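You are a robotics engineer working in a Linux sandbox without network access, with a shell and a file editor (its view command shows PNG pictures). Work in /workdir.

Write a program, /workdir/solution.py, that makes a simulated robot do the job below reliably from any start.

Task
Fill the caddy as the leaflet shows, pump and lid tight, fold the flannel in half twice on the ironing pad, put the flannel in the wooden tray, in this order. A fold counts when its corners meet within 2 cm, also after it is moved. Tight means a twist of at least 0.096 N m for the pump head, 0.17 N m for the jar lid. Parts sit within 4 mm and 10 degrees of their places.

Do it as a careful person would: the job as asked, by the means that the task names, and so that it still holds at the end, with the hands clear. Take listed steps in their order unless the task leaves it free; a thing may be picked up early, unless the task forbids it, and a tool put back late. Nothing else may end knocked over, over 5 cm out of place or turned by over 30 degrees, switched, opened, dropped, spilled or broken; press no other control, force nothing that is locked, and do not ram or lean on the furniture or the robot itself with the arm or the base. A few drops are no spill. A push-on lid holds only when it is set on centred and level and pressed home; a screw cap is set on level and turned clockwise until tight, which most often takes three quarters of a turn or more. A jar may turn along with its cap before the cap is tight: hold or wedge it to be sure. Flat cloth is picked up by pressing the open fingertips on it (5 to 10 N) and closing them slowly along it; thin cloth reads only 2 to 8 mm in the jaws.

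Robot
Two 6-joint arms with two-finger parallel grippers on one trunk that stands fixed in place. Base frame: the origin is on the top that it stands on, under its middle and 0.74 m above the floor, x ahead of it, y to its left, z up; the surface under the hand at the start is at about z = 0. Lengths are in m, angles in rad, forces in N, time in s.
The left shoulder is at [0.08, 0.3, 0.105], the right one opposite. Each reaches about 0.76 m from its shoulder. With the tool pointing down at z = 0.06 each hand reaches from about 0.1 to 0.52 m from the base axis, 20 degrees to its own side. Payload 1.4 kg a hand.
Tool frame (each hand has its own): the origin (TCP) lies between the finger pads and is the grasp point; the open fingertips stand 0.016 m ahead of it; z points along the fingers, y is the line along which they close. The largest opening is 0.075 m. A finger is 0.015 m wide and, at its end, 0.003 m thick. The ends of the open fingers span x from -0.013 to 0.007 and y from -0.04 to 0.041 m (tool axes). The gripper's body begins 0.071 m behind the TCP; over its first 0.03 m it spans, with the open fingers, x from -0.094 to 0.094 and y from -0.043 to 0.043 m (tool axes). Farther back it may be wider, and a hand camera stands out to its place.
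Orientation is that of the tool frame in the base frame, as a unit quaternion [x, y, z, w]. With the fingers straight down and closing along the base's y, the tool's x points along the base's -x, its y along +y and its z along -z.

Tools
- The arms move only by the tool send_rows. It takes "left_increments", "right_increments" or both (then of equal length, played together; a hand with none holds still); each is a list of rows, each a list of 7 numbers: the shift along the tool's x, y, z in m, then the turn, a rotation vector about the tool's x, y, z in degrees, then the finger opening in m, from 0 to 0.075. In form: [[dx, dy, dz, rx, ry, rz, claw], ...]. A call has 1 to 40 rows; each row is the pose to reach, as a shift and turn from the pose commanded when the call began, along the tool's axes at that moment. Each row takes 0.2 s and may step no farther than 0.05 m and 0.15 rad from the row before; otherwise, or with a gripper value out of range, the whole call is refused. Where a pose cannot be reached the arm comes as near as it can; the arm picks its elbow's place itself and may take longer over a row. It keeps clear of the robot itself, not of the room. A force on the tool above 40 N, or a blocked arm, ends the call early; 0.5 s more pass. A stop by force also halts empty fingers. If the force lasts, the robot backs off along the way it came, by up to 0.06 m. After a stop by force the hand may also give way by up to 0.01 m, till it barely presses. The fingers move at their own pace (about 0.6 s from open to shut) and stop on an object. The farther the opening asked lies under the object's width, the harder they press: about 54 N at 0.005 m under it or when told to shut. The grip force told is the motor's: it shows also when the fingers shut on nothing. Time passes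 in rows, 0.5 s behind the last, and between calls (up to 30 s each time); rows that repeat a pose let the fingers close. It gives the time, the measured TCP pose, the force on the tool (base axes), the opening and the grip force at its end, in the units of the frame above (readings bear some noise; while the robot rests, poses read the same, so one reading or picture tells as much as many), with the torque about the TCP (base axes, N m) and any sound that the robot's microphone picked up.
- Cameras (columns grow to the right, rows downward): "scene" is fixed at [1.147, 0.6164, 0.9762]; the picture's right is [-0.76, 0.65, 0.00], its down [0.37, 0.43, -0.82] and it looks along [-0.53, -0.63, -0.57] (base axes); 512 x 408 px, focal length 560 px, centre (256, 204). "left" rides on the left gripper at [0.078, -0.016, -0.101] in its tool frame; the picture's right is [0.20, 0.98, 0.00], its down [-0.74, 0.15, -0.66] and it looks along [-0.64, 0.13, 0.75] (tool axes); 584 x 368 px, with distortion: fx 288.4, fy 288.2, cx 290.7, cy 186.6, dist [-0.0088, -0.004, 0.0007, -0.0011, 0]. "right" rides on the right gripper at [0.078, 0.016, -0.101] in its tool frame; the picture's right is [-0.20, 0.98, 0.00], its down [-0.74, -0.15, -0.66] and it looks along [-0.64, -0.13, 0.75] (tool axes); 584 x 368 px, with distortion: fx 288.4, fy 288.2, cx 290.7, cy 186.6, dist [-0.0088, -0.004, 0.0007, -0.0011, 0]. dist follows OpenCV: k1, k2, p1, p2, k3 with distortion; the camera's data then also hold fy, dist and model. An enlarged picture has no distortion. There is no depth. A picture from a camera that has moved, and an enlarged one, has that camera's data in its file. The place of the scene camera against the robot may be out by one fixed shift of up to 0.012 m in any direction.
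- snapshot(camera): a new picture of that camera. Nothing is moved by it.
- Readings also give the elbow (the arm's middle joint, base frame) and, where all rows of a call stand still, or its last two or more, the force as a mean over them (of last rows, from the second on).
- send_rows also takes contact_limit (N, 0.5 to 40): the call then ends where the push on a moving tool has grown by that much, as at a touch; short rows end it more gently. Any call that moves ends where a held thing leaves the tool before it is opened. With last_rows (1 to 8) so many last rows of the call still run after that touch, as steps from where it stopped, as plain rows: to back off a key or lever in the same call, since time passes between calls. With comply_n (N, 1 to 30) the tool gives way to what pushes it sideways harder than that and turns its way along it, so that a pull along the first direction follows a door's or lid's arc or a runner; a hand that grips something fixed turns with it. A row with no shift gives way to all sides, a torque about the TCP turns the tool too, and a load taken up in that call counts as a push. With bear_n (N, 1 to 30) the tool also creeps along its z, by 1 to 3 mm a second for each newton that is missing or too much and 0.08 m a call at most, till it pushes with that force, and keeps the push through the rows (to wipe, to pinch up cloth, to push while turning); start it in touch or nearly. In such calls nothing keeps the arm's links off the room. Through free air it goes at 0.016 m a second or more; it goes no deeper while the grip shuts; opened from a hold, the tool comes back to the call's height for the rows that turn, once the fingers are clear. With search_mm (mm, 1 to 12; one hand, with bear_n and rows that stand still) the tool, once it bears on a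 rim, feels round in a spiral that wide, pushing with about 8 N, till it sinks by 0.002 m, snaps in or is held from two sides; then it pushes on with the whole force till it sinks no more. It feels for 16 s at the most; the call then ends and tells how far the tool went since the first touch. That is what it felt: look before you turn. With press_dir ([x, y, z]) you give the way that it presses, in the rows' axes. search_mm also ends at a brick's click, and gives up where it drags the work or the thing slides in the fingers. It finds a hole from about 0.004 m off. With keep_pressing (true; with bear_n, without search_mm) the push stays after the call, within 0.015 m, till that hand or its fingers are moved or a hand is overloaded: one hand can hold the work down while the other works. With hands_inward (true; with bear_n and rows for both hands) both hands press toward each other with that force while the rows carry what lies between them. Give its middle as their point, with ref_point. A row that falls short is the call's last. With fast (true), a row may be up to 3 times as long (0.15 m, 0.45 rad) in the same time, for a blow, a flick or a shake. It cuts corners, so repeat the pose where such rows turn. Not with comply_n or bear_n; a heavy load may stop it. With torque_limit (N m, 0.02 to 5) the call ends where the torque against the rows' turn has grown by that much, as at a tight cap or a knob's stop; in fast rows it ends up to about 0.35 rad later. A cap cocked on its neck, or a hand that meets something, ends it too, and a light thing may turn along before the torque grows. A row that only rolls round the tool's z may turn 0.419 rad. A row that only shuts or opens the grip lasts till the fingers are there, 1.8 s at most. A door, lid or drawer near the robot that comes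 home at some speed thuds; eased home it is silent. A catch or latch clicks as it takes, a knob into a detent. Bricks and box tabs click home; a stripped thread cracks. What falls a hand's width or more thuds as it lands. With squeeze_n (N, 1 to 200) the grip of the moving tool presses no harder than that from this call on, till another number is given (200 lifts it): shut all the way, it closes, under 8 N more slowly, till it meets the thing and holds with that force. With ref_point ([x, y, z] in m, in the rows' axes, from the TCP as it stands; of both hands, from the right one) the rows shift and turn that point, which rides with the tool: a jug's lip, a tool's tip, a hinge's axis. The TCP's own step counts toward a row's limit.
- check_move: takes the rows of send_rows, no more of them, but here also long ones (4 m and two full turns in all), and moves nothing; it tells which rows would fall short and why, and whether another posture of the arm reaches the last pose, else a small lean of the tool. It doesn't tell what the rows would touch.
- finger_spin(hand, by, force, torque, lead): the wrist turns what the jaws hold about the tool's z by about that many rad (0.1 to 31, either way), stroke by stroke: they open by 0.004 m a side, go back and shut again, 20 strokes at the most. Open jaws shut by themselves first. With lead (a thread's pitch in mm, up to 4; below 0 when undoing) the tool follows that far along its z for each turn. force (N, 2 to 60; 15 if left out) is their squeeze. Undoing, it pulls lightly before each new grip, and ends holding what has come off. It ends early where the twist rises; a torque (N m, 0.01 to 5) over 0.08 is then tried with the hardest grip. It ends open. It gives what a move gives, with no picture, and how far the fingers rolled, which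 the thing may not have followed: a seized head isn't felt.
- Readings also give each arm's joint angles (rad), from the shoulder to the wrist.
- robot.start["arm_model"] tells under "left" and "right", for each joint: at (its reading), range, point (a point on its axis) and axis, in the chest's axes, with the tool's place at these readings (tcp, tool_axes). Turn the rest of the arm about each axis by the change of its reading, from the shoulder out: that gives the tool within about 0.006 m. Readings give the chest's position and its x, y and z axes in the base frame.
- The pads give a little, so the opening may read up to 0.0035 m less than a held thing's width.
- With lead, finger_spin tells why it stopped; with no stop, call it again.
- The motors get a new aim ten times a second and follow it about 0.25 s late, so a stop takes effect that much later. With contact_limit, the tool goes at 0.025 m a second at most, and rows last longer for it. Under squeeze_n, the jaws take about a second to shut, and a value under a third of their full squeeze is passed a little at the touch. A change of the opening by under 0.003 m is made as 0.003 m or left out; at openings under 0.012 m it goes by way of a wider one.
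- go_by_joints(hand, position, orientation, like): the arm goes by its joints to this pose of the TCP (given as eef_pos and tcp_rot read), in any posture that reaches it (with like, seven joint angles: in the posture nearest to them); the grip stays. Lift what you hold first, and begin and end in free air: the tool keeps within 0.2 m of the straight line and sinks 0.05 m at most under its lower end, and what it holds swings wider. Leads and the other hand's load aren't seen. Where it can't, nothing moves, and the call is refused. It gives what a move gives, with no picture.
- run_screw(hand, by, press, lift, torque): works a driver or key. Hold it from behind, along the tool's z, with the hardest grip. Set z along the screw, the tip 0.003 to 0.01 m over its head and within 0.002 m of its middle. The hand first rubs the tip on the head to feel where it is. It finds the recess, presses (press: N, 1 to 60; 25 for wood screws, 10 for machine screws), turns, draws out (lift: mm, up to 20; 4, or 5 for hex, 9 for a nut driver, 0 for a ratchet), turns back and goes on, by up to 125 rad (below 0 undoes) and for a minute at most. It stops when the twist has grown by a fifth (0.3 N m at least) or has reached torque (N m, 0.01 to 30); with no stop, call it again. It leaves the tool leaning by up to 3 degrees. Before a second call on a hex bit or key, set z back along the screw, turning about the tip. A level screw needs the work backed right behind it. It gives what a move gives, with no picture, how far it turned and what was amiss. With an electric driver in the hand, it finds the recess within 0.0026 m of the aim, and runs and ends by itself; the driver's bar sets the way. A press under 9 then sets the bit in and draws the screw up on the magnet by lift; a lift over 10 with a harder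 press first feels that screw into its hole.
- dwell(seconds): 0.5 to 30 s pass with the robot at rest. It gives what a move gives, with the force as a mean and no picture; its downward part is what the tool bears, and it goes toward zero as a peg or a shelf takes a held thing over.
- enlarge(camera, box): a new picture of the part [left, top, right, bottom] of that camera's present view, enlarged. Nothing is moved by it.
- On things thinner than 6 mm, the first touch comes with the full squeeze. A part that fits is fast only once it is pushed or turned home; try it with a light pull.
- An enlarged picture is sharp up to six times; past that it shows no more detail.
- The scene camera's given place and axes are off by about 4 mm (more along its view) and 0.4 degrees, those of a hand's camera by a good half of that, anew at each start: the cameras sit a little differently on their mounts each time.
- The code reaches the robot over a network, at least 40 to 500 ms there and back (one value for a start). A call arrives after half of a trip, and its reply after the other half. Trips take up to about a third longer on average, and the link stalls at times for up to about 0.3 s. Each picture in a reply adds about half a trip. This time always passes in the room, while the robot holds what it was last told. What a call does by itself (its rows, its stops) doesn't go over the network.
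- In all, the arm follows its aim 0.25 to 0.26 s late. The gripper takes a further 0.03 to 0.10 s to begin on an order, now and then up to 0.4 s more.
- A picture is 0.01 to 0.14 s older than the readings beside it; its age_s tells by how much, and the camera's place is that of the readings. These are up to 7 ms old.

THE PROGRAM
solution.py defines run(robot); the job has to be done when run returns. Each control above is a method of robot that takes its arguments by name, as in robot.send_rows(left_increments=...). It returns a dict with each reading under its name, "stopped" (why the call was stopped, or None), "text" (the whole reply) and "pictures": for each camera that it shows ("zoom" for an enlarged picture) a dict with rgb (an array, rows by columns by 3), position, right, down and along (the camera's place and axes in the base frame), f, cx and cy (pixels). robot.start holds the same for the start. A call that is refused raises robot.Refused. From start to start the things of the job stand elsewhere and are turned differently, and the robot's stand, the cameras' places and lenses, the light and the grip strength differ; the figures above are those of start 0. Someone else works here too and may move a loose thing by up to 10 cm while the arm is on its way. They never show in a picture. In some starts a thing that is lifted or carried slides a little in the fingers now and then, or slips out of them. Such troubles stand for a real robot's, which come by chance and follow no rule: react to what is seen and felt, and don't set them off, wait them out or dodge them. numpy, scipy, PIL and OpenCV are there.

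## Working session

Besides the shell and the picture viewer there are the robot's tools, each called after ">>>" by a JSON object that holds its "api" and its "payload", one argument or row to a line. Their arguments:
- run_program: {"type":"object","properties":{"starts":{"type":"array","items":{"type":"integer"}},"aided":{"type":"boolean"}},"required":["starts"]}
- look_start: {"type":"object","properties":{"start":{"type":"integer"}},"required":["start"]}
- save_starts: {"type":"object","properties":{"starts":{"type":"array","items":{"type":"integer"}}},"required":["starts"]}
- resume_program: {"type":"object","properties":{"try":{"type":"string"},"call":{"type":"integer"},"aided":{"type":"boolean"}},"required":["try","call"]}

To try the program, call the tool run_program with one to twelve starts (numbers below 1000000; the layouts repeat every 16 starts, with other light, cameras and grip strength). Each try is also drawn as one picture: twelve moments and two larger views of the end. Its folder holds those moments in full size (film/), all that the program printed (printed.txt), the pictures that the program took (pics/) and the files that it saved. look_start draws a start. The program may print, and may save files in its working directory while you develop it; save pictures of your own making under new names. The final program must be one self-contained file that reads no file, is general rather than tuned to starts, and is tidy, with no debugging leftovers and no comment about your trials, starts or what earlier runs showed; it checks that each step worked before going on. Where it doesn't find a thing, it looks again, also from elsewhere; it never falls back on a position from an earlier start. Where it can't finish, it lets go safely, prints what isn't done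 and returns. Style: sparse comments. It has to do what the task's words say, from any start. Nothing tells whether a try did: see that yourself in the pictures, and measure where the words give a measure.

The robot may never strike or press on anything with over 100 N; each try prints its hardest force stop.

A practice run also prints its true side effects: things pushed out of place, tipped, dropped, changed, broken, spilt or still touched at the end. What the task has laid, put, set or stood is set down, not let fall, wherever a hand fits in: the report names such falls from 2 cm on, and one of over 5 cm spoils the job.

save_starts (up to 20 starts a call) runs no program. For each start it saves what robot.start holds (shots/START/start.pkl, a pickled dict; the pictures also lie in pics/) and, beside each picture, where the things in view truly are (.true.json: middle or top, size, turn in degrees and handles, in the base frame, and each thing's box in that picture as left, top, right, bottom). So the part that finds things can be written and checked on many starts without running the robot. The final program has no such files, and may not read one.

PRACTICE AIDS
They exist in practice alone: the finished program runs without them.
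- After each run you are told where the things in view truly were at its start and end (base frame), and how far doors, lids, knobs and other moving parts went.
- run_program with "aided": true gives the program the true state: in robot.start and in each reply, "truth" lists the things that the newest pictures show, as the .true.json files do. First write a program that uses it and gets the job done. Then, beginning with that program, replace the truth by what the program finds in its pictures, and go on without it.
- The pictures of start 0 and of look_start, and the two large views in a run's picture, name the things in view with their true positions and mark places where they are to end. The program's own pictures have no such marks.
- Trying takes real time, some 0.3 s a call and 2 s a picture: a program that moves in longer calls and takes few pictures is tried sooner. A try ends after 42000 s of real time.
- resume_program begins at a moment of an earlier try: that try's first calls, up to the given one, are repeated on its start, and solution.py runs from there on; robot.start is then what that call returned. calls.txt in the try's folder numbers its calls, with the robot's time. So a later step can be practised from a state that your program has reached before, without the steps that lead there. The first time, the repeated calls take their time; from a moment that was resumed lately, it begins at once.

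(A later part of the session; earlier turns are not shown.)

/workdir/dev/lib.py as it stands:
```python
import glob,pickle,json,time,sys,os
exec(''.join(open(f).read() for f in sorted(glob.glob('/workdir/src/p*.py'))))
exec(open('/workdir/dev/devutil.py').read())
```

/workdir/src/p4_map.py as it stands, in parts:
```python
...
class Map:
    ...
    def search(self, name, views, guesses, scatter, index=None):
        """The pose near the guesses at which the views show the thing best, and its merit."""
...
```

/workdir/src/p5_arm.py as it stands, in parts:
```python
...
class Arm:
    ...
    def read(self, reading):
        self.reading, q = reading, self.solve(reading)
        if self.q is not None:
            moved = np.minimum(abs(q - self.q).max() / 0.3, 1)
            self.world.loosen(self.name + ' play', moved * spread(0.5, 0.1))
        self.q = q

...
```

```bash
cd /workdir; grep -nE "look#|@|CKPT|^\S+ \S+ [>#]|corner" runs/045_start139/log.txt | sed -n '/T shad/,$p' | cut -c1-330 | head -34; head -20 dev/t6.py; nproc
```

```text
763:[507 783] @ T shad 783
764:[507 783] @ END bot[1,0,104] pum[7,0,131] jar[0,2,48] lid[0,2,52] hol[-2,1,39] dis[-1,0,22] res[0,1,33] tea[-2,1,48] soa[-1,0,54] sha[-2,1,87] nozzle 2 [225,-606]89
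767:[511 789] look#121 cpu 0.7  cad9 fla10 pad9 lea8 bot1 lid9 dis9 res8 hol8 jar9 soa8 sha9 fin10 || cad9 fla10 pad9 tra8 lea10 bot6 lid8 dis7 res6 hol10 tea2 jar8 soa8 blo9 sha8 pum9 ERR bottle[-6  4  0] jar[-6  3  0] holder[-6  4 -1] tealight[-7  5  0] shade[-7  3  0] dish[-7  5  0] rest[-7  4  0] soap[-7  5 -1] lid[-6  4  0]
768:[513 789] # flat [[479,-384,26],[476,-102,27],[192,-101,25],[195,-382,25]]
769:[513 789] CKPT 513 
770:[513 789] > first_fold
772:[516 793] look#122 cpu 0.3  cad9 fla10 pad9 dis9 res10 soa9 blo8 fin10 || cad10 fla10 pad10 tra8 dis10 res6 soa9 ERR bottle[-6  4  0] jar[-6  3  0] holder[-6  4 -1] tealight[-6  5  0] shade[-7  3  0] dish[-7  5  0] rest[-7  4  0] soap[-7  5 -1] lid[-6  4  0] caddy[-6  4  0] block[-6  5  0]
774:[519 797] look#123 cpu 0.4  cad10 fla10 pad10 lea10 dis8 res7 soa10 fin10 || cad10 fla10 pad10 tra8 dis10 res6 soa10 ERR bottle[-6  4  0] jar[-6  3  0] holder[-6  4 -1] tealight[-6  5  0] shade[-7  3  0] dish[-7  5  0] rest[-7  4  0] soap[-7  4 -1] lid[-6  4  0] caddy[-6  4  0] block[-6  5  0]
776:[522 802] look#124 cpu 0.2  cad4 fla6 pad6 lea9 fin10 || cad10 fla10 pad10 tra8 dis10 res6 soa10 ERR bottle[-6  3  0] jar[-6  3  0] holder[-6  3 -1] tealight[-7  4  0] shade[-7  3  0] dish[-7  4  0] rest[-7  4  0] soap[-7  4 -1] lid[-6  3  0] caddy[-6  4  0] block[-7  5  0]
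778:[525 807] look#125 cpu 1.0  fla10 pad10 fin10 || cad10 fla10 pad10 tra9 dis10 res6 soa10 ERR bottle[-6  3  0] jar[-6  3  0] holder[-6  3 -1] tealight[-7  4  0] shade[-7  3  0] dish[-7  4  0] rest[-7  4  0] soap[-7  4 -1] lid[-6  4  0] caddy[-6  4  0] block[-7  5  0]
784:[530 817] @ nip l [-15,-24] w3.8
789:[534 824] @ nip r [-18,-1] w4.2
790:[535 824] look#126 cpu 0.1  cad10 pad10 tra7 lea10 dis10 res6 soa9 ERR bottle[-6  3  0] jar[-6  3  0] holder[-6  3 -1] tealight[-7  4  0] shade[-7  3  0] dish[-7  4  0] rest[-7  4  0] soap[-7  4 -1] lid[-6  4  0] caddy[-6  4  0] block[-7  5  0]
794:[539 828] # held [[485,-377,36],[489,-118,25],[234,-103,25],[239,-382,25]]
795:[539 828] CKPT 539 
796:[539 828] corner [230,-375,0] from guess [-2,1]
797:[539 828] corner [228,-97,0] from guess [0,0]
802:[544 835] look#127 cpu 0.1  cad10 pad10 tra8 lea10 dis10 res7 soa9 ERR bottle[-6  3  0] jar[-6  3  0] holder[-6  3 -1] tealight[-7  4  0] shade[-7  3  0] dish[-7  4  0] rest[-7  4  0] soap[-7  4 -1] lid[-6  4  0] caddy[-6  4  0] block[-7  5  0]
808:[551 849] look#128 cpu 0.6  cad9 pad9 lea8 bot8 lid8 dis9 res8 hol7 jar9 soa8 sha8 pum7 || cad8 pad9 tra9 lea10 bot6 lid9 dis7 res6 hol9 tea0 jar8 soa8 blo9 sha7 pum9 ERR bottle[-6  3  0] jar[-6  3  0] holder[-6  4 -1] tealight[-7  4  0] shade[-7  3  0] dish[-7  4  0] rest[-7  4  0] soap[-7  4 -1] lid[-6  4  0] caddy[-6  4  
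809:[553 849] # first_fold [[230,-368,30],[228,-101,38],[234,-103,25],[240,-383,25]]
810:[553 849] @ F1 [[10,-15],[6,-2]]
811:[553 849] CKPT 553 
812:[553 849] > second_fold [290,-233,0] [134,285]
813:[553 849] corner [223,-376,0] from guess [-6,2]
814:[553 849] corner [221,-90,0] from guess [3,-2]
816:[556 853] look#129 cpu 0.3  cad8 pad10 dis5 res8 soa5 blo9 sha10 fin10 || cad10 pad10 tra8 dis10 res6 soa10 ERR bottle[-6  3  0] jar[-6  3  0] holder[-6  4 -1] tealight[-7  4  0] shade[-7  3  0] dish[-7  4  0] rest[-7  4  0] soap[-8  4 -1] lid[-6  4  0] caddy[-6  4  0] block[-7  5  0]
818:[559 856] look#130 cpu 0.2  cad10 pad10 dis10 res9 soa10 blo10 fin10 || cad10 pad10 tra8 dis10 res6 soa10 ERR bottle[-6  3  0] jar[-6  3  0] holder[-6  4 -1] tealight[-7  4  0] shade[-7  3  0] dish[-7  5  0] rest[-7  4  0] soap[-7  4 -1] lid[-6  4  0] caddy[-6  4  0] block[-7  5  0]
823:[563 865] @ nip r [1,28] w8.7
824:[564 865] look#131 cpu 0.1  cad10 pad10 tra8 lea10 dis10 res7 soa10 ERR bottle[-6  3  0] jar[-6  3  0] holder[-6  4 -1] tealight[-7  4  0] shade[-7  3  0] dish[-7  4  0] rest[-7  4  0] soap[-7  4 -1] lid[-6  4  0] caddy[-6  4  0] block[-7  5  0]
827:[567 867] # held [[231,-361,75],[224,-115,38],[229,-117,25],[254,-372,35]]
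828:[567 867] CKPT 567 
829:[567 867] corner [218,-102,0] from guess [-3,-12]
833:[571 874] look#132 cpu 0.2  cad10 pad10 tra8 lea10 dis10 res7 soa10 ERR bottle[-6  3  0] jar[-6  3  0] holder[-6  4 -1] tealight[-7  4  0] shade[-7  3  0] dish[-7  4  0] rest[-7  4  0] soap[-8  4 -1] lid[-6  3  0] caddy[-6  4  0] block[-7  5  0]
837:[576 881] look#133 cpu 0.6  cad9 pad10 lea9 bot9 lid8 dis9 res8 hol8 jar9 soa9 sha8 pum8 || cad8 pad9 tra9 lea10 bot6 lid9 dis7 res6 hol10 tea0 jar8 soa8 blo9 sha8 pum9 ERR bottle[-6  3  0] jar[-6  3  0] holder[-6  4 -1] tealight[-7  5  0] shade[-7  3  0] dish[-7  5  0] rest[-7  4  0] soap[-7  4 -1] lid[-6  3  0] caddy[-6  4
exec(open('/workdir/dev/lib.py').read())
def truemap(st):
    s=pickle.load(open(f'shots/{st}/start.pkl','rb'))
    w=Map();E=Eyes(Fake(s),w)
    R=Arm(Fake(s),'right',w);L=Arm(Fake(s),'left',w)
    P=truth_poses(json.load(open(f'shots/{st}/pics/000_scene.true.json'))['things'])
    for n,T in P.items(): w.set(n,T,ON_TABLE)
    w.put('pump',P['pump'],ON_TABLE,'block')
    return w,E,R,L
show=lambda x:'m%.0f p%.0f y%.0f s%d'%(x.merit*1000,x.pitch/DEG,np.degrees(np.arctan2(-x.tool[0,1],x.tool[1,1])),x.side)
def tele(R,T):
    R.read(R.frames(R.joints(T)[0])[-1])
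def route(R,T):
    t0=time.time()
    try: p=R.route(T)
    except Trouble:
        load=carry(R.world.value[R.held],SHAPES[R.held].skin) if R.held else None
        p=[];print('FAIL',R.clearance(np.array([R.pose,T]),R.width,load=load),R.q,R.joints(T))
    tele(R,T);return '%d(%.1fs)'%(len(p),time.time()-t0)
if __name__=='__main__':
2
```

```bash
cd /workdir; python - <<'E'
import numpy as np,re,glob,json
for r in('045','042','047','051'):
    for f in sorted(glob.glob('runs/%s_*/log.txt'%r)):
        t=open(f).read();m=re.search(r'@ F1 (\S+)',t)
        if not m: continue
        t=t[t.index('> first_fold'):t.index('@ F1')]
        L=[re.search(r'look#(\d+) cpu \S+ +(.*?) \|\| (.*?) ERR',l) for l in t.split('\n') if '||' in l]
        c=re.findall(r'from guess (\S+)',t)
        print(r,f[-11:-8],m[1],L[0][1],'|'.join(' '.join(w for w in l[2].split() if w[:3] in('fla','pad','tra','cad')) for l in L),c)
E
```

```text
045 132 [[4,-14],[-10,0]] 116 cad9 fla10 pad8|cad8 fla10 pad10|fla10 pad9|fla9 pad10|cad8 pad9 ['[-1,1]', '[-1,-1]']
045 133 [[7,-16],[-15,-2]] 109 cad8 fla10 pad9|cad9 fla10 pad10|fla10 pad10|fla9 pad10|cad9 pad9 ['[0,-1]', '[0,0]']
045 134 [[5,-14],[-9,4]] 142 fla10 pad9|cad10 fla10 pad10|fla10 pad10|fla9 pad10|cad10 pad10 ['[-1,-1]', '[0,0]']
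045 135 [[2,-14],[-42,4]] 120 cad9 fla10 pad9|cad10 fla10 pad10|cad2 fla6 pad6|fla5 pad6|cad9 pad10 ['[-1,-2]', '[0,6]']
045 136 [[4,-13],[-4,2]] 116 cad9 fla10 pad9|cad10 fla10 pad10|fla10 pad9|fla10 pad8|cad9 pad9 ['[-2,2]', '[-3,0]']
045 137 [[10,-16],[-1,-4]] 124 fla10 pad10|cad10 fla10 pad10|cad5 fla10 pad10|fla9 pad10|cad10 pad10 ['[-3,2]', '[0,0]']
045 138 [[13,-16],[-5,-1]] 121 fla10 pad9|cad10 fla10 pad10|cad7 fla10 pad10|fla9 pad10|cad10 pad10 ['[0,-1]', '[0,1]']
045 139 [[10,-15],[6,-2]] 122 cad9 fla10 pad9|cad10 fla10 pad10|cad4 fla6 pad6|fla10 pad10|cad9 pad9 ['[-2,1]', '[0,0]']
045 140 [[20,-22],[-17,0]] 126 fla10 pad8|cad10 fla10 pad10|cad5 fla9 pad7|fla9 pad9|cad10 pad9 ['[-2,4]', '[0,-2]']
045 141 [[11,-15],[-6,-6]] 119 cad8 fla10 pad8|cad10 fla10 pad10|cad7 fla8 pad9|fla8 pad7|cad9 pad10 ['[0,0]', '[-5,2]']
045 142 [[-7,-12],[-3,8]] 262 cad9 fla9 pad8|cad9 fla8 pad9|cad10 fla9 pad9|fla9 pad8|cad8 pad10 ['[0,0]', '[-3,-3]']
045 143 [[17,-20],[-7,-2]] 142 cad9 fla10 pad10|cad10 fla10 pad10|cad4 fla10 pad9|fla9 pad9|cad9 pad10 ['[-2,1]', '[0,2]']
042 101 [[14,-19],[-5,2]] 102 cad8 fla10 pad9|cad9 fla10 pad10|fla10 pad10|fla10 pad9|cad9 pad9 ['[-1,1]', '[0,0]']
042 102 [[9,-12],[-10,5]] 201 cad8 fla10 pad10|cad9 fla10 pad10|fla10 pad10|fla9 pad10|cad9 pad10 ['[-3,-1]', '[-2,3]']
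042 103 [[11,-18],[-7,2]] 106 cad9 fla10 pad9|cad10 fla10 pad10|fla6 pad7|fla5 pad6|cad8 pad10 ['[0,0]', '[-1,-2]']
042 104 [[10,-12],[0,5]] 119 cad8 fla8 pad7|cad10 fla10 pad10|fla9 pad10|fla9 pad8|cad9 pad10 ['[0,0]', '[-6,-2]']
042 106 [[11,-15],[-5,-3]] 139 fla10 pad9|cad10 fla10 pad10|cad6 fla10 pad10|fla9 pad9|cad10 pad9 ['[0,3]', '[0,0]']
042 t97 [[9,-13],[13,2]] 199 fla10 pad8|cad9 fla10 pad10|cad5 fla4 pad8|fla9 pad10|cad10 pad10 ['[-4,3]', '[-4,-1]']
042 t99 [[5,-16],[-11,-1]] 129 cad9 fla9 pad9|cad10 fla10 pad10|cad6 fla9 pad10|fla9 pad9|cad10 pad9 ['[0,3]', '[1,-2]']
047 156 [[3,-11],[-10,8]] 4 fla10 pad8|cad9 fla10 pad9|cad8 fla9 pad7|fla10 pad9|cad9 pad6 ['[-4,3]', '[0,0]']
047 157 [[5,-11],[-9,5]] 4 cad8 fla10 pad9|cad9 fla10 pad10|cad8 fla10 pad9|fla9 pad10|cad9 pad10 ['[-2,4]', '[0,0]']
047 158 [[6,-16],[-15,-1]] 4 cad9 fla10 pad8|cad9 fla10 pad10|fla10 pad10|fla10 pad10|cad9 pad10 ['[-2,1]', '[0,0]']
047 159 [[5,-15],[-13,-1]] 4 fla10 pad9|cad9 fla10 pad10|cad7 fla9 pad10|fla9 pad8|cad10 pad10 ['[0,4]', '[0,0]']
047 160 [[5,-16],[-16,-2]] 4 cad9 fla10 pad8|cad9 fla10 pad10|cad8 fla8 pad7|fla9 pad9|cad9 pad9 ['[-1,4]', '[0,0]']
047 161 [[-20,-4],[-10,14]] 4 fla6 pad8|cad7 fla8 pad7|cad8 fla9 pad10|fla8 pad10|cad6 pad5 ['[-1,2]', '[-1,9]']
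047 162 [[9,-14],[-11,8]] 4 cad8 fla9 pad8|cad8 fla10 pad10|cad4 fla9 pad9|fla9 pad10|cad8 pad8 ['[-1,2]', '[0,0]']
047 163 [[3,-14],[-11,0]] 4 cad8 fla8 pad3|cad7 fla7 pad10|cad8 fla10 pad8|fla9 pad9|cad9 pad5 ['[-2,3]', '[1,-2]']
047 164 [[5,-12],[-12,4]] 4 cad8 fla9 pad8|cad9 fla10 pad6|fla7 pad7|fla9 pad5 tra0|cad9 pad7 ['[0,0]', '[1,0]']
047 165 [[10,-15],[-6,5]] 4 cad9 fla10 pad8|cad9 fla10 pad10|fla10 pad10|fla9 pad9|cad9 pad9 ['[0,0]', '[-2,-2]']
047 166 [[4,-14],[-16,3]] 4 cad8 fla6 pad6|cad9 fla10 pad10|fla10 pad10|fla9 pad10|cad9 pad8 ['[-2,6]', '[1,0]']
047 167 [[8,-12],[-10,6]] 4 cad8 fla8 pad8|cad9 fla10 pad10|fla10 pad9|fla8 pad8|cad8 pad8 ['[-1,2]', '[-2,-1]']
051 176 [[2,-15],[-8,1]] 4 fla10 pad9|cad9 fla10 pad10|cad8 fla10 pad9 tra8|fla9 pad9|cad9 pad9 ['[0,-6]', '[0,0]']
051 178 [[9,-14],[-6,0]] 4 cad1 fla9 pad8|cad9 fla10 pad10|fla10 pad9 tra10|fla9 pad10|cad9 pad9 ['[1,-6]', '[-1,8]']
051 180 [[7,-13],[-8,2]] 4 cad7 fla10 pad5|cad9 fla10 pad5|fla8 pad9 tra4|fla9 pad10|cad9 pad6 ['[4,-11]', '[-1,15]']
051 181 [[6,-12],[-10,-1]] 4 cad5 fla10 pad8|cad9 fla10 pad10|fla10 pad9 tra8|fla9 pad10|cad9 pad9 ['[-1,-3]', '[0,0]']
051 182 [[6,-17],[-8,2]] 4 cad8 fla10 pad9|cad9 fla10 pad10|fla10 pad9 tra9|fla9 pad8|cad9 pad10 ['[2,-6]', '[0,0]']
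051 183 [[5,-16],[-9,0]] 4 cad8 fla10 pad8|cad9 fla10 pad10|fla10 pad9|fla10 pad10|cad9 pad9 ['[2,-7]', '[0,0]']
051 184 [[2,-9],[-8,4]] 4 cad7 fla10 pad8|cad8 fla10 pad10|fla9 pad10 tra3|fla9 pad10|cad9 pad8 ['[-1,-2]', '[1,11]']
051 185 [[-1,-19],[-12,-6]] 4 fla10 pad8|cad9 fla10 pad10|cad7 fla10 pad10 tra10|fla9 pad10|cad10 pad9 ['[3,-2]', '[0,0]']
051 202 [[13,-22],[-13,-7]] 4 fla10 pad10|cad9 fla10 pad10|cad7 fla9 pad10 tra8|fla8 pad10|cad10 pad10 ['[2,-5]', '[0,0]']
051 205 [[8,-19],[-9,-6]] 4 cad3 fla10 pad8|cad9 fla10 pad10|cad7 fla9 pad9|fla8 pad7|cad9 pad9 ['[0,-5]', '[0,0]']
051 209 [[6,-12],[-7,7]] 4 fla8 pad4|cad9 fla10 pad10|cad6 fla10 pad8 tra8|fla8 pad8|cad9 pad4 ['[4,-8]', '[1,13]']
051 211 [[7,-12],[-9,1]] 4 cad8 fla10 pad9|cad9 fla10 pad10|cad8 fla9 pad9 tra9|fla10 pad9|cad9 pad9 ['[-1,-4]', '[0,8]']
```

```bash
cd /workdir; wc -l src/p*.py; cat src/p1_geo.py src/p2_shapes.py
```

```text
   116 src/p1_geo.py
   254 src/p2_shapes.py
   123 src/p3_view.py
   244 src/p4_map.py
   400 src/p5_arm.py
   244 src/p6_eyes.py
   473 src/p7_job.py
   422 src/p8_cloth.py
    27 src/p9_run.py
  2303 total
"""Fill the guest caddy, fold the flannel twice and lay it in the wooden tray.

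Edge models of the things are fitted to the scene and hand pictures in one filter, which also
learns how far the arms' readings are off. Every move is planned against that map.
"""
from collections import namedtuple
from contextlib import suppress
from functools import cached_property

import cv2
import numpy as np
from numpy.linalg import inv, norm
from scipy.sparse.csgraph import dijkstra
from scipy.spatial import ConvexHull
from scipy.spatial.transform import Rotation

MM = 1e-3
DEG = np.pi / 180
X, Y, Z = np.eye(3)
RANDOM = np.random.default_rng(0)


class Trouble(Exception):
    """A step did not work out."""


class Slip(Trouble):
    """What the hand held has left it."""


# ---------------------------------------------------------------- poses

def unit(v):
    return v / np.maximum(norm(v, axis=-1, keepdims=True), 1e-12)


def wrap(angle, period=2 * np.pi):
    return (angle + period / 2) % period - period / 2


def small(twist):
    """Pose from a shift and a rotation vector."""
    twist = np.asarray(twist, float)
    rows = twist.reshape(-1, 6)
    T = np.tile(np.eye(4), (len(rows), 1, 1))
    T[:, :3, :3] = Rotation.from_rotvec(rows[:, 3:]).as_matrix()
    T[:, :3, 3] = rows[:, :3]
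    return T.reshape(*twist.shape[:-1], 4, 4)


def shift(p):
    p = np.asarray(p, float)
    T = np.tile(np.eye(4), (*p.shape[:-1], 1, 1))
    T[..., :3, 3] = p
    return T


def turn(axis, angle):
    return small(np.multiply.outer(angle, np.r_[0, 0, 0, axis]))


def frame(rotation, p):
    T = shift(p)
    T[:3, :3] = rotation.as_matrix()
    return T


def between(A, B):
    """The twist, in A's axes, that takes A to B."""
    D = inv(A) @ B
    turned = Rotation.from_matrix(D[..., :3, :3].reshape(-1, 3, 3)).as_rotvec()
    return np.concatenate([D[..., :3, 3], turned.reshape(*D.shape[:-2], 3)], -1)


def carry(T, points):
    return points @ np.swapaxes(T[..., :3, :3], -1, -2) + T[..., None, :3, 3]


def adjoint(T):
    R = T[:3, :3]
    return np.block([[R, np.cross(T[:3, 3], R.T).T], [np.zeros((3, 3)), R]])


def place_of(T):
    return T[..., :3, 3]


def yaw_of(T):
    return np.arctan2(T[..., 1, 0] - T[..., 0, 1], T[..., 0, 0] + T[..., 1, 1])


def tilt_of(T):
    return np.arccos(np.clip(T[..., 2, 2], -1, 1))


def upright(T):
    return shift(place_of(T)) @ turn(Z, yaw_of(T))


def raised(T, height):
    return shift(np.multiply.outer(height, Z)) @ T


def down(amounts):
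    return np.outer(amounts, -Z)


def aimed(yaw, pitch):
    """Fingers down, then swung out by pitch toward the bearing yaw."""
    return turn(Z, yaw) @ turn(Y, np.pi - np.asarray(pitch))


def spread(shift_sd, turn_sd):
    return np.diag(np.r_[np.broadcast_to(shift_sd, 3) * MM, np.broadcast_to(turn_sd, 3) * DEG] ** 2)


# ---------------------------------------------------------------- shapes (mm)
# An edge point is a place, a tangent and the radius by which the edge is rounded.

def line(a, b, radius=0, step=2.5):
    a, b = np.array(a, float), np.array(b, float)
    n = int(np.clip(norm(b - a) / step, 3, 50))
    t = (np.arange(n)[:, None] + 0.5) / n
    return np.c_[a + (b - a) * t, np.tile(unit(b - a), (n, 1)), np.full(n, radius)]


def loop(corners, radius=0):
    return np.vstack([line(corners[i - 1], corners[i], radius) for i in range(len(corners))])


def rect(x, y0, y1, z, radius=0):
    return loop([(-x, y0, z), (x, y0, z), (x, y1, z), (-x, y1, z)], radius)


def square(half, z, cut, radius=0):
    sides = [line((half, cut - half, z), (half, half - cut, z), radius, 6)]
    for _ in range(3):
        sides.append(sides[-1][:, [1, 0, 2, 4, 3, 5, 6]] * [-1, 1, 1, -1, 1, 1, 1])
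    return np.vstack(sides)


def ring(r, z, y=0, radius=0):
    a = np.linspace(0, 2 * np.pi, max(16, int(r * 2.5)), endpoint=False)
    c, s, one = np.cos(a), np.sin(a), np.ones_like(a)
    return np.c_[r * c, y + r * s, z * one, -s, c, 0 * one, radius * one]


def wall(r, z0, z1):
    return line((0, 0, z0), (0, 0, z1), r)


def posts(x, y, z0, z1, radius=0):
    return np.vstack([line((a, b, z0), (a, b, z1), radius) for a in (-x, x) for b in (-y, y)])


def cylinder(r, z0, z1, y=0, radius=0):
    def distance(P):
        a = np.hypot(P[..., 0], P[..., 1] - y) - r + radius
        b = abs(P[..., 2] - (z0 + z1) / 2) - (z1 - z0) / 2 + radius
        return np.hypot(np.maximum(a, 0), np.maximum(b, 0)) + np.minimum(np.maximum(a, b), 0) - radius
    return distance


def box(x, y0, y1, z0, z1, radius=0, ahead=0):
    middle = np.array([ahead, (y0 + y1) / 2, (z0 + z1) / 2])
    half = np.array([x, (y1 - y0) / 2, (z1 - z0) / 2]) - radius

    def distance(P):
        q = abs(P - middle) - half
        return norm(np.maximum(q, 0), axis=-1) + np.minimum(q.max(-1), 0) - radius
    return distance


def convex(corners):
    faces = ConvexHull(corners).equations
    return lambda P: (P @ faces[:, :3].T + faces[:, 3]).max(-1)


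# The flannel's corners, counter-clockwise from far right, and how far out its wavy sides lie between them.
CORNERS = np.array([(148.5, -143.5, 0), (144, 138, 0), (-140, 138.5, 0), (-135.5, -143.5, 0)])
STATIONS = np.arange(-120, 121, 30)
HEMS = 139.4 + np.array([(5.7, 0.2, -2.3, -1.5, -0.6, -1.5, -2.1, 0.3, 2.9), (-2, -2.9, -1, 2, 3.9, 3.7, 1.6, -0.9, -1.6),
                         (-0.1, -1.6, -0.2, 3.6, 6.3, 4.7, 0.7, -1.9, -3.1), (2.4, -1.1, -2.6, -1.5, 0.3, 1.2, 0.6, 0.1, 1.6)])


def selvedge(z):
    sides = [[CORNERS[k], *carry(turn(Z, k * np.pi / 2), np.c_[hem, STATIONS, 0 * hem])] for k, hem in enumerate(HEMS)]
    return loop(np.vstack(sides) + z * Z)[::2]


def flat_cloth(P):
    x, y, z = np.moveaxis(P, -1, 0)
    sides = [out - np.interp(along, STATIONS, hem) for out, along, hem in zip((x, y, -x, -y), (y, -x, -y, x), HEMS)]
    return np.max(sides + [abs(z - 25.3) - 2], 0)


class Shape:
    """A thing's solid, its edges, its colour and the turn after which it looks the same."""

    def __init__(self, edges, solids=(), holes=(), colour=(0, 0, 0), patches=None, period=0, rough=0.2):
        self.solids, self.holes, self.period, self.rough = solids, holes, period * DEG, rough * MM
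        edges = np.vstack(edges)
        edges = np.vstack([edges, edges[edges[:, 6] > 0] * [1, 1, 1, 1, 1, 1, -1]])
        self.points, self.tangents, self.radii = edges[:, :3] * MM, edges[:, 3:6], edges[:, 6] * MM
        self.middle = (self.points.min(0) + self.points.max(0)) / 2
        self.size = (norm(self.points - self.middle, axis=1) + abs(self.radii)).max() + 2 * MM
        self.colour = np.log(np.array(colour) + 40.0)
        patches = self.middle + 0.6 * (self.points - self.middle) if patches is None else patches[:, :3] * MM
        self.patches = patches[np.linspace(0, len(patches) - 1, 18).astype(int)]
        self.facings = {}

    @cached_property
    def skin(self):
        eyes = 9 * np.vstack([turn(Z, np.arange(6) * np.pi / 6)[:, 0, :3] + 0.01 * Z, Z + 0.01 * X])
        P = self.outline(eyes).reshape(-1, 3) / MM
        P = P[np.unique(np.round(P / 4), axis=0, return_index=True)[1]]
        P = skin(P[ConvexHull(P, qhull_options='QJ').vertices], 10)
        return P[np.unique(np.round(P / (6 * MM)), axis=0, return_index=True)[1]]

    def distance(self, P, hollow=True):
        d = np.min([solid(P / MM) for solid in self.solids], 0)
        for hole in self.holes if hollow else ():
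            d = np.maximum(d, -hole(P / MM))
        return d * MM

    def outline(self, eye, index=slice(None)):
        """The edge points as seen from eye: rounded edges show where the sight line grazes them."""
        P, T, r = self.points[index], self.tangents[index], self.radii[index, None]
        sight = eye[..., None, :] - P
        sight = sight - T * (sight * T).sum(-1, keepdims=True)
        k = np.minimum(abs(r) / np.maximum(norm(sight, axis=-1, keepdims=True), 1e-6), 1)
        sight = unit(sight)
        return P + r * np.sqrt(1 - k * k) * np.cross(T, sight) + abs(r) * k * sight

    def hides(self, P, eye):
        hidden = np.zeros(len(P), bool)
        if not self.solids:
            return hidden
        sight = unit(eye - P)
        along = ((self.middle - P) * sight).sum(1)
        chord = self.size ** 2 - ((self.middle - P) ** 2).sum(1) + along ** 2
        live = np.flatnonzero((chord > 0) & (along > -self.size))
        t = np.maximum(along[live] - np.sqrt(chord[live]), 0.5 * MM)
        end = np.minimum(along[live] + np.sqrt(chord[live]), norm(eye - P[live], axis=1))
        live, t, end = live[t < end], t[t < end], end[t < end]
        while len(live):
            d = self.distance(P[live] + sight[live] * t[:, None]) + 0.3 * MM
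            hidden[live[d < 0]] = True
            t = t + np.maximum(d, 0.8 * MM)
            on = (d >= 0) & (t < end)
            live, t, end = live[on], t[on], end[on]
        return hidden

    def facing(self, eyes):
        """For each eye, roughly which edge points the thing itself doesn't hide."""
        sight = unit(eyes - self.middle)
        bins = np.round(np.c_[np.arctan2(sight[:, 1], sight[:, 0]), np.arcsin(sight[:, 2])] / 0.3).astype(int)
        keys, which = np.unique(bins @ [1, 100], return_index=True, return_inverse=True)[1:]
        for a, e in bins[keys].tolist():
            if (a, e) not in self.facings:
                eye = self.middle + (turn(Z, 0.3 * a) @ turn(Y, -0.3 * e))[:3, 0]
                self.facings[a, e] = ~self.hides(self.outline(eye), eye)
        return np.array([self.facings[a, e] for a, e in bins[keys].tolist()])[which]


WELLS = (-102, -36, 30)
SLATS = np.linspace(-34.5, 26.5, 6)
BOARD = [(94, -210, 2), (94, 210, 2), (-64, 210, 265), (-64, -210, 265)]
SHAPES = {
    'caddy': Shape(
        [rect(48, -138, 66, 18), rect(48, -138, 138, 0.3), line((-48, 66, 13), (-48, 138, 13)),
         line((48, 66, 13), (48, 138, 13)), line((-48, 138, 13), (48, 138, 13)), rect(40.5, 73, 130.5, 13),
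         rect(40.5, 73, 130.5, 6)] + [ring(26.1, z, y) for y in WELLS for z in (18, 6)],
        [box(48, -138, 66, 0, 18), box(48, 0, 138, 0, 13)],
        [cylinder(26.1, 6, 30, y) for y in WELLS] + [box(40.5, 73, 130.5, 6, 30)],
        (207, 171, 106), rect(37, -130, 125, 14), 360),
    'bottle': Shape(
        [wall(25, 3, 69), ring(23, 2, radius=2), ring(9, 69, radius=16), wall(11.5, 86, 97),
         ring(11.5, 86), ring(11.5, 98), ring(8, 98)],
        [cylinder(25, 0, 50, radius=2), cylinder(25, 20, 85, radius=16), cylinder(11.5, 60, 98)],
        [cylinder(8, 10, 110)], (66, 110, 84)),
    'jar': Shape(
        [wall(25, 3, 31), ring(23, 2, radius=2), ring(25, 32), wall(23.3, 33, 41), ring(23.3, 42), ring(20.5, 42)],
        [cylinder(25, 0, 32, radius=1), cylinder(23.3, 10, 42)], [cylinder(20.5, 40, 50)], (230, 225, 210)),
    'lid': Shape(
        [wall(26, 1, 13), ring(26, 0), ring(24.5, 12.5, radius=1.5), ring(25.2, 14)],
        [cylinder(26, 0, 14, radius=1)], [cylinder(23.6, -5, 11)], (58, 56, 55)),
    'holder': Shape(
        [wall(25, 3, 26), ring(23, 2, radius=2), ring(25, 27), ring(22.3, 33), ring(20, 33), ring(20, 26)],
        [cylinder(25, 0, 27, radius=1), cylinder(22.3, 10, 33)], [cylinder(20, 26, 50)], (178, 104, 74)),
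    'tealight': Shape(
        [wall(19, 1, 15), ring(19, 0), ring(18.5, 15.2)], [cylinder(19, 0, 15.2)], [], (205, 79, 70), ring(11, 15)),
    'shade': Shape(
        [wall(25.5, 1, 54), ring(25.5, 0), ring(25.5, 55), ring(23.3, 55)],
        [cylinder(25.5, 0, 55)], [cylinder(23.3, -5, 60)], (145, 117, 78), np.vstack([ring(23, 12), ring(23, 40)])),
    'dish': Shape(
        [rect(27.5, -39.5, 39.5, 16), rect(27.5, -39.5, 39.5, 0), posts(27.5, 39.5, 1, 15),
         rect(23.5, -35.5, 35.5, 16), rect(23.5, -35.5, 35.5, 10.5)],
        [box(27.5, -39.5, 39.5, 0, 16)], [box(23.5, -35.5, 35.5, 10.5, 30)], (100, 98, 96), period=180),
    'rest': Shape(
        [rect(22.5, y, y + 8, 16) for y in SLATS] + [posts(22.5, 34.5, 1, 15)]
        + [line((x, -34.5, 0), (x, 34.5, 0)) for x in (-22.5, 22.5)],
        [box(22.5, -34.5, 34.5, 0, 11)] + [box(22.5, y, y + 8, 5, 16) for y in SLATS], [], (105, 68, 48), period=180),
    'soap': Shape(
        [rect(15, -26.5, 26.5, 6, 6), rect(15, -26.5, 26.5, 15, 6), posts(15, 26.5, 6, 15, 6)],
        [box(21, -32.5, 32.5, 0, 21, 6)], [], (248, 235, 160), period=180),
    'block': Shape(
        [rect(26, -26, 26, 54), rect(26, -26, 26, 0), posts(26, 26, 1, 53)],
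        [box(26, -26, 26, 0, 54)], [cylinder(4.5, 5, 60)], (140, 103, 61), rect(17, -17, 17, 25), 90),
    'pump': Shape(
        [wall(15.3, 1, 15), ring(15.3, 0), ring(14.6, 17), wall(3.8, 18, 30), wall(9, 30, 39), ring(9, 40),
         ring(9, 30), wall(2.5, -47, -1), line((10, 0, 35.5), (28, 0, 35.5), 3.2, 1)],
        [cylinder(15.3, 0, 17), cylinder(3.8, 0, 35), cylinder(2.5, -47, 0), cylinder(9, 30, 40),
         box(14.3, -3.2, 3.2, 32.3, 38.7, 2.9, 14.3)], [cylinder(12, -1, 12)], (115, 108, 102), wall(1, 3, 38), 360),
    'pad': Shape(
        [square(164, 0, 10), square(164.5, 6, 10), square(163.3, 20, 10)],
        [box(164.4, -164.4, 164.4, 0, 6), box(163.3, -163.3, 163.3, 0, 20), box(160, -160, 160, 0, 22)], [],
        (211, 201, 185), square(154, 22, 0), 90, 0.8),
    'flannel': Shape([selvedge(23.5), selvedge(27.3)], [flat_cloth], [], (163, 120, 178), square(125, 27, 0), 360, 0.8),
    'tray': Shape(
        [square(106.5, 0.3, 14), square(107.3, 26, 14), square(102, 26, 14)],
        [box(107, -107, 107, 0, 26)], [box(102, -102, 102, 5, 50)], (151, 102, 58), square(80, 8, 0), 90, 0.8),
    'leaflet': Shape(
        [loop(BOARD)], [convex(BOARD + [(-96, -210, 0), (-96, 210, 0)])], [], (223, 215, 204),
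        loop([(90, -202, 9), (90, 202, 9), (-60, 202, 258), (-60, -202, 258)]), 360, 3),
}

# The hand, in its tool frame; a finger is given from its inner face outward.
FINGER_EDGES = Shape([line((4.4, 0.3, 16.2), (5.15, 2.7, 16), step=0.6),
                      line((5.15, 2.7, 16), (5.35, 7.5, -11.5)), line((5.35, 7.5, -11.5), (5.5, 23.6, -50.2)),
                      line((-6.2, 0.1, 15.2), (-24.75, 0.45, -5.5)), line((-24.75, 0.45, -5.5), (-50, 2.4, -33.3))])
FINGER = [
    [(5, 0, 16), (5, 3, 16), (-7, 0, 16), (-7, 3, 16), (6, 0, -11), (6, 7.5, -11), (-30, 0, -11), (-30, 7, -11)],
    [(6, 0, -11), (6, 7.5, -11), (-30, 0, -11), (-30, 7, -11), (6, 0, -50), (6, 24, -50), (-68, 2, -51),
     (-68, 22, -51)],
    [(x, y, z) for x, inner in ((7, 0), (-70, 2), (-94, 8)) for y in (inner, 25) for z in (-53, -80)]]
PALM = [(x, y, z) for x in (7, -94) for y in (-43, 43) for z in (-70, -101)]


def drum(a, b, r):
    a, b = np.array(a, float), np.array(b, float)
    u = unit(np.cross(b - a, X if abs(unit(b - a)[0]) < 0.9 else Y))
    angles = np.arange(8)[:, None] * np.pi / 4
    rim = 1.04 * r * (np.cos(angles) * u + np.sin(angles) * np.cross(unit(b - a), u))
    return np.vstack([a + rim, b + rim])


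def hand_pieces(side):
    lens = [(x, 16 * side + y, z) for x, z in ((68, -111), (86, -92), (104, -111), (86, -131)) for y in (-15, 15)]
    return [PALM, lens, drum((-44, 0, -90), (-44, 0, -200), 32), drum((-20, 8 * side, -120), (80, 16 * side, -120), 13)]


# The links, each with the joint whose frame it rides on.
LINKS = [(0, drum((0, 0, -105), (0, 0, 40), 50)), (1, drum((0, 0, 0), (0, 0, 290), 42)),
         (2, drum((30, 0, -10), (-80, 0, 20), 45)), (2, drum((-58, 0, 15), (3, 0, 285), 40)),
         (3, drum((0, 0, 0), (-70, 0, 74), 35)), (3, drum((-100, 0, 74), (0, 0, 74), 33))]


def skin(corners, step):
    """Points spread over the surface of a convex piece."""
    corners = np.array(corners, float)
    points = []
    for face in corners[ConvexHull(corners).simplices]:
        n = int(np.ceil(2 * norm(face - np.roll(face, 1, 0), axis=1).max() / step))
        points += [np.array([i, j, n - i - j]) @ face / n for i in range(n + 1) for j in range(n + 1 - i)]
    points = np.array(points)
    first = np.unique(np.round(points / step), axis=0, return_index=True)[1]
    return np.vstack([corners, points[first]]) * MM
```

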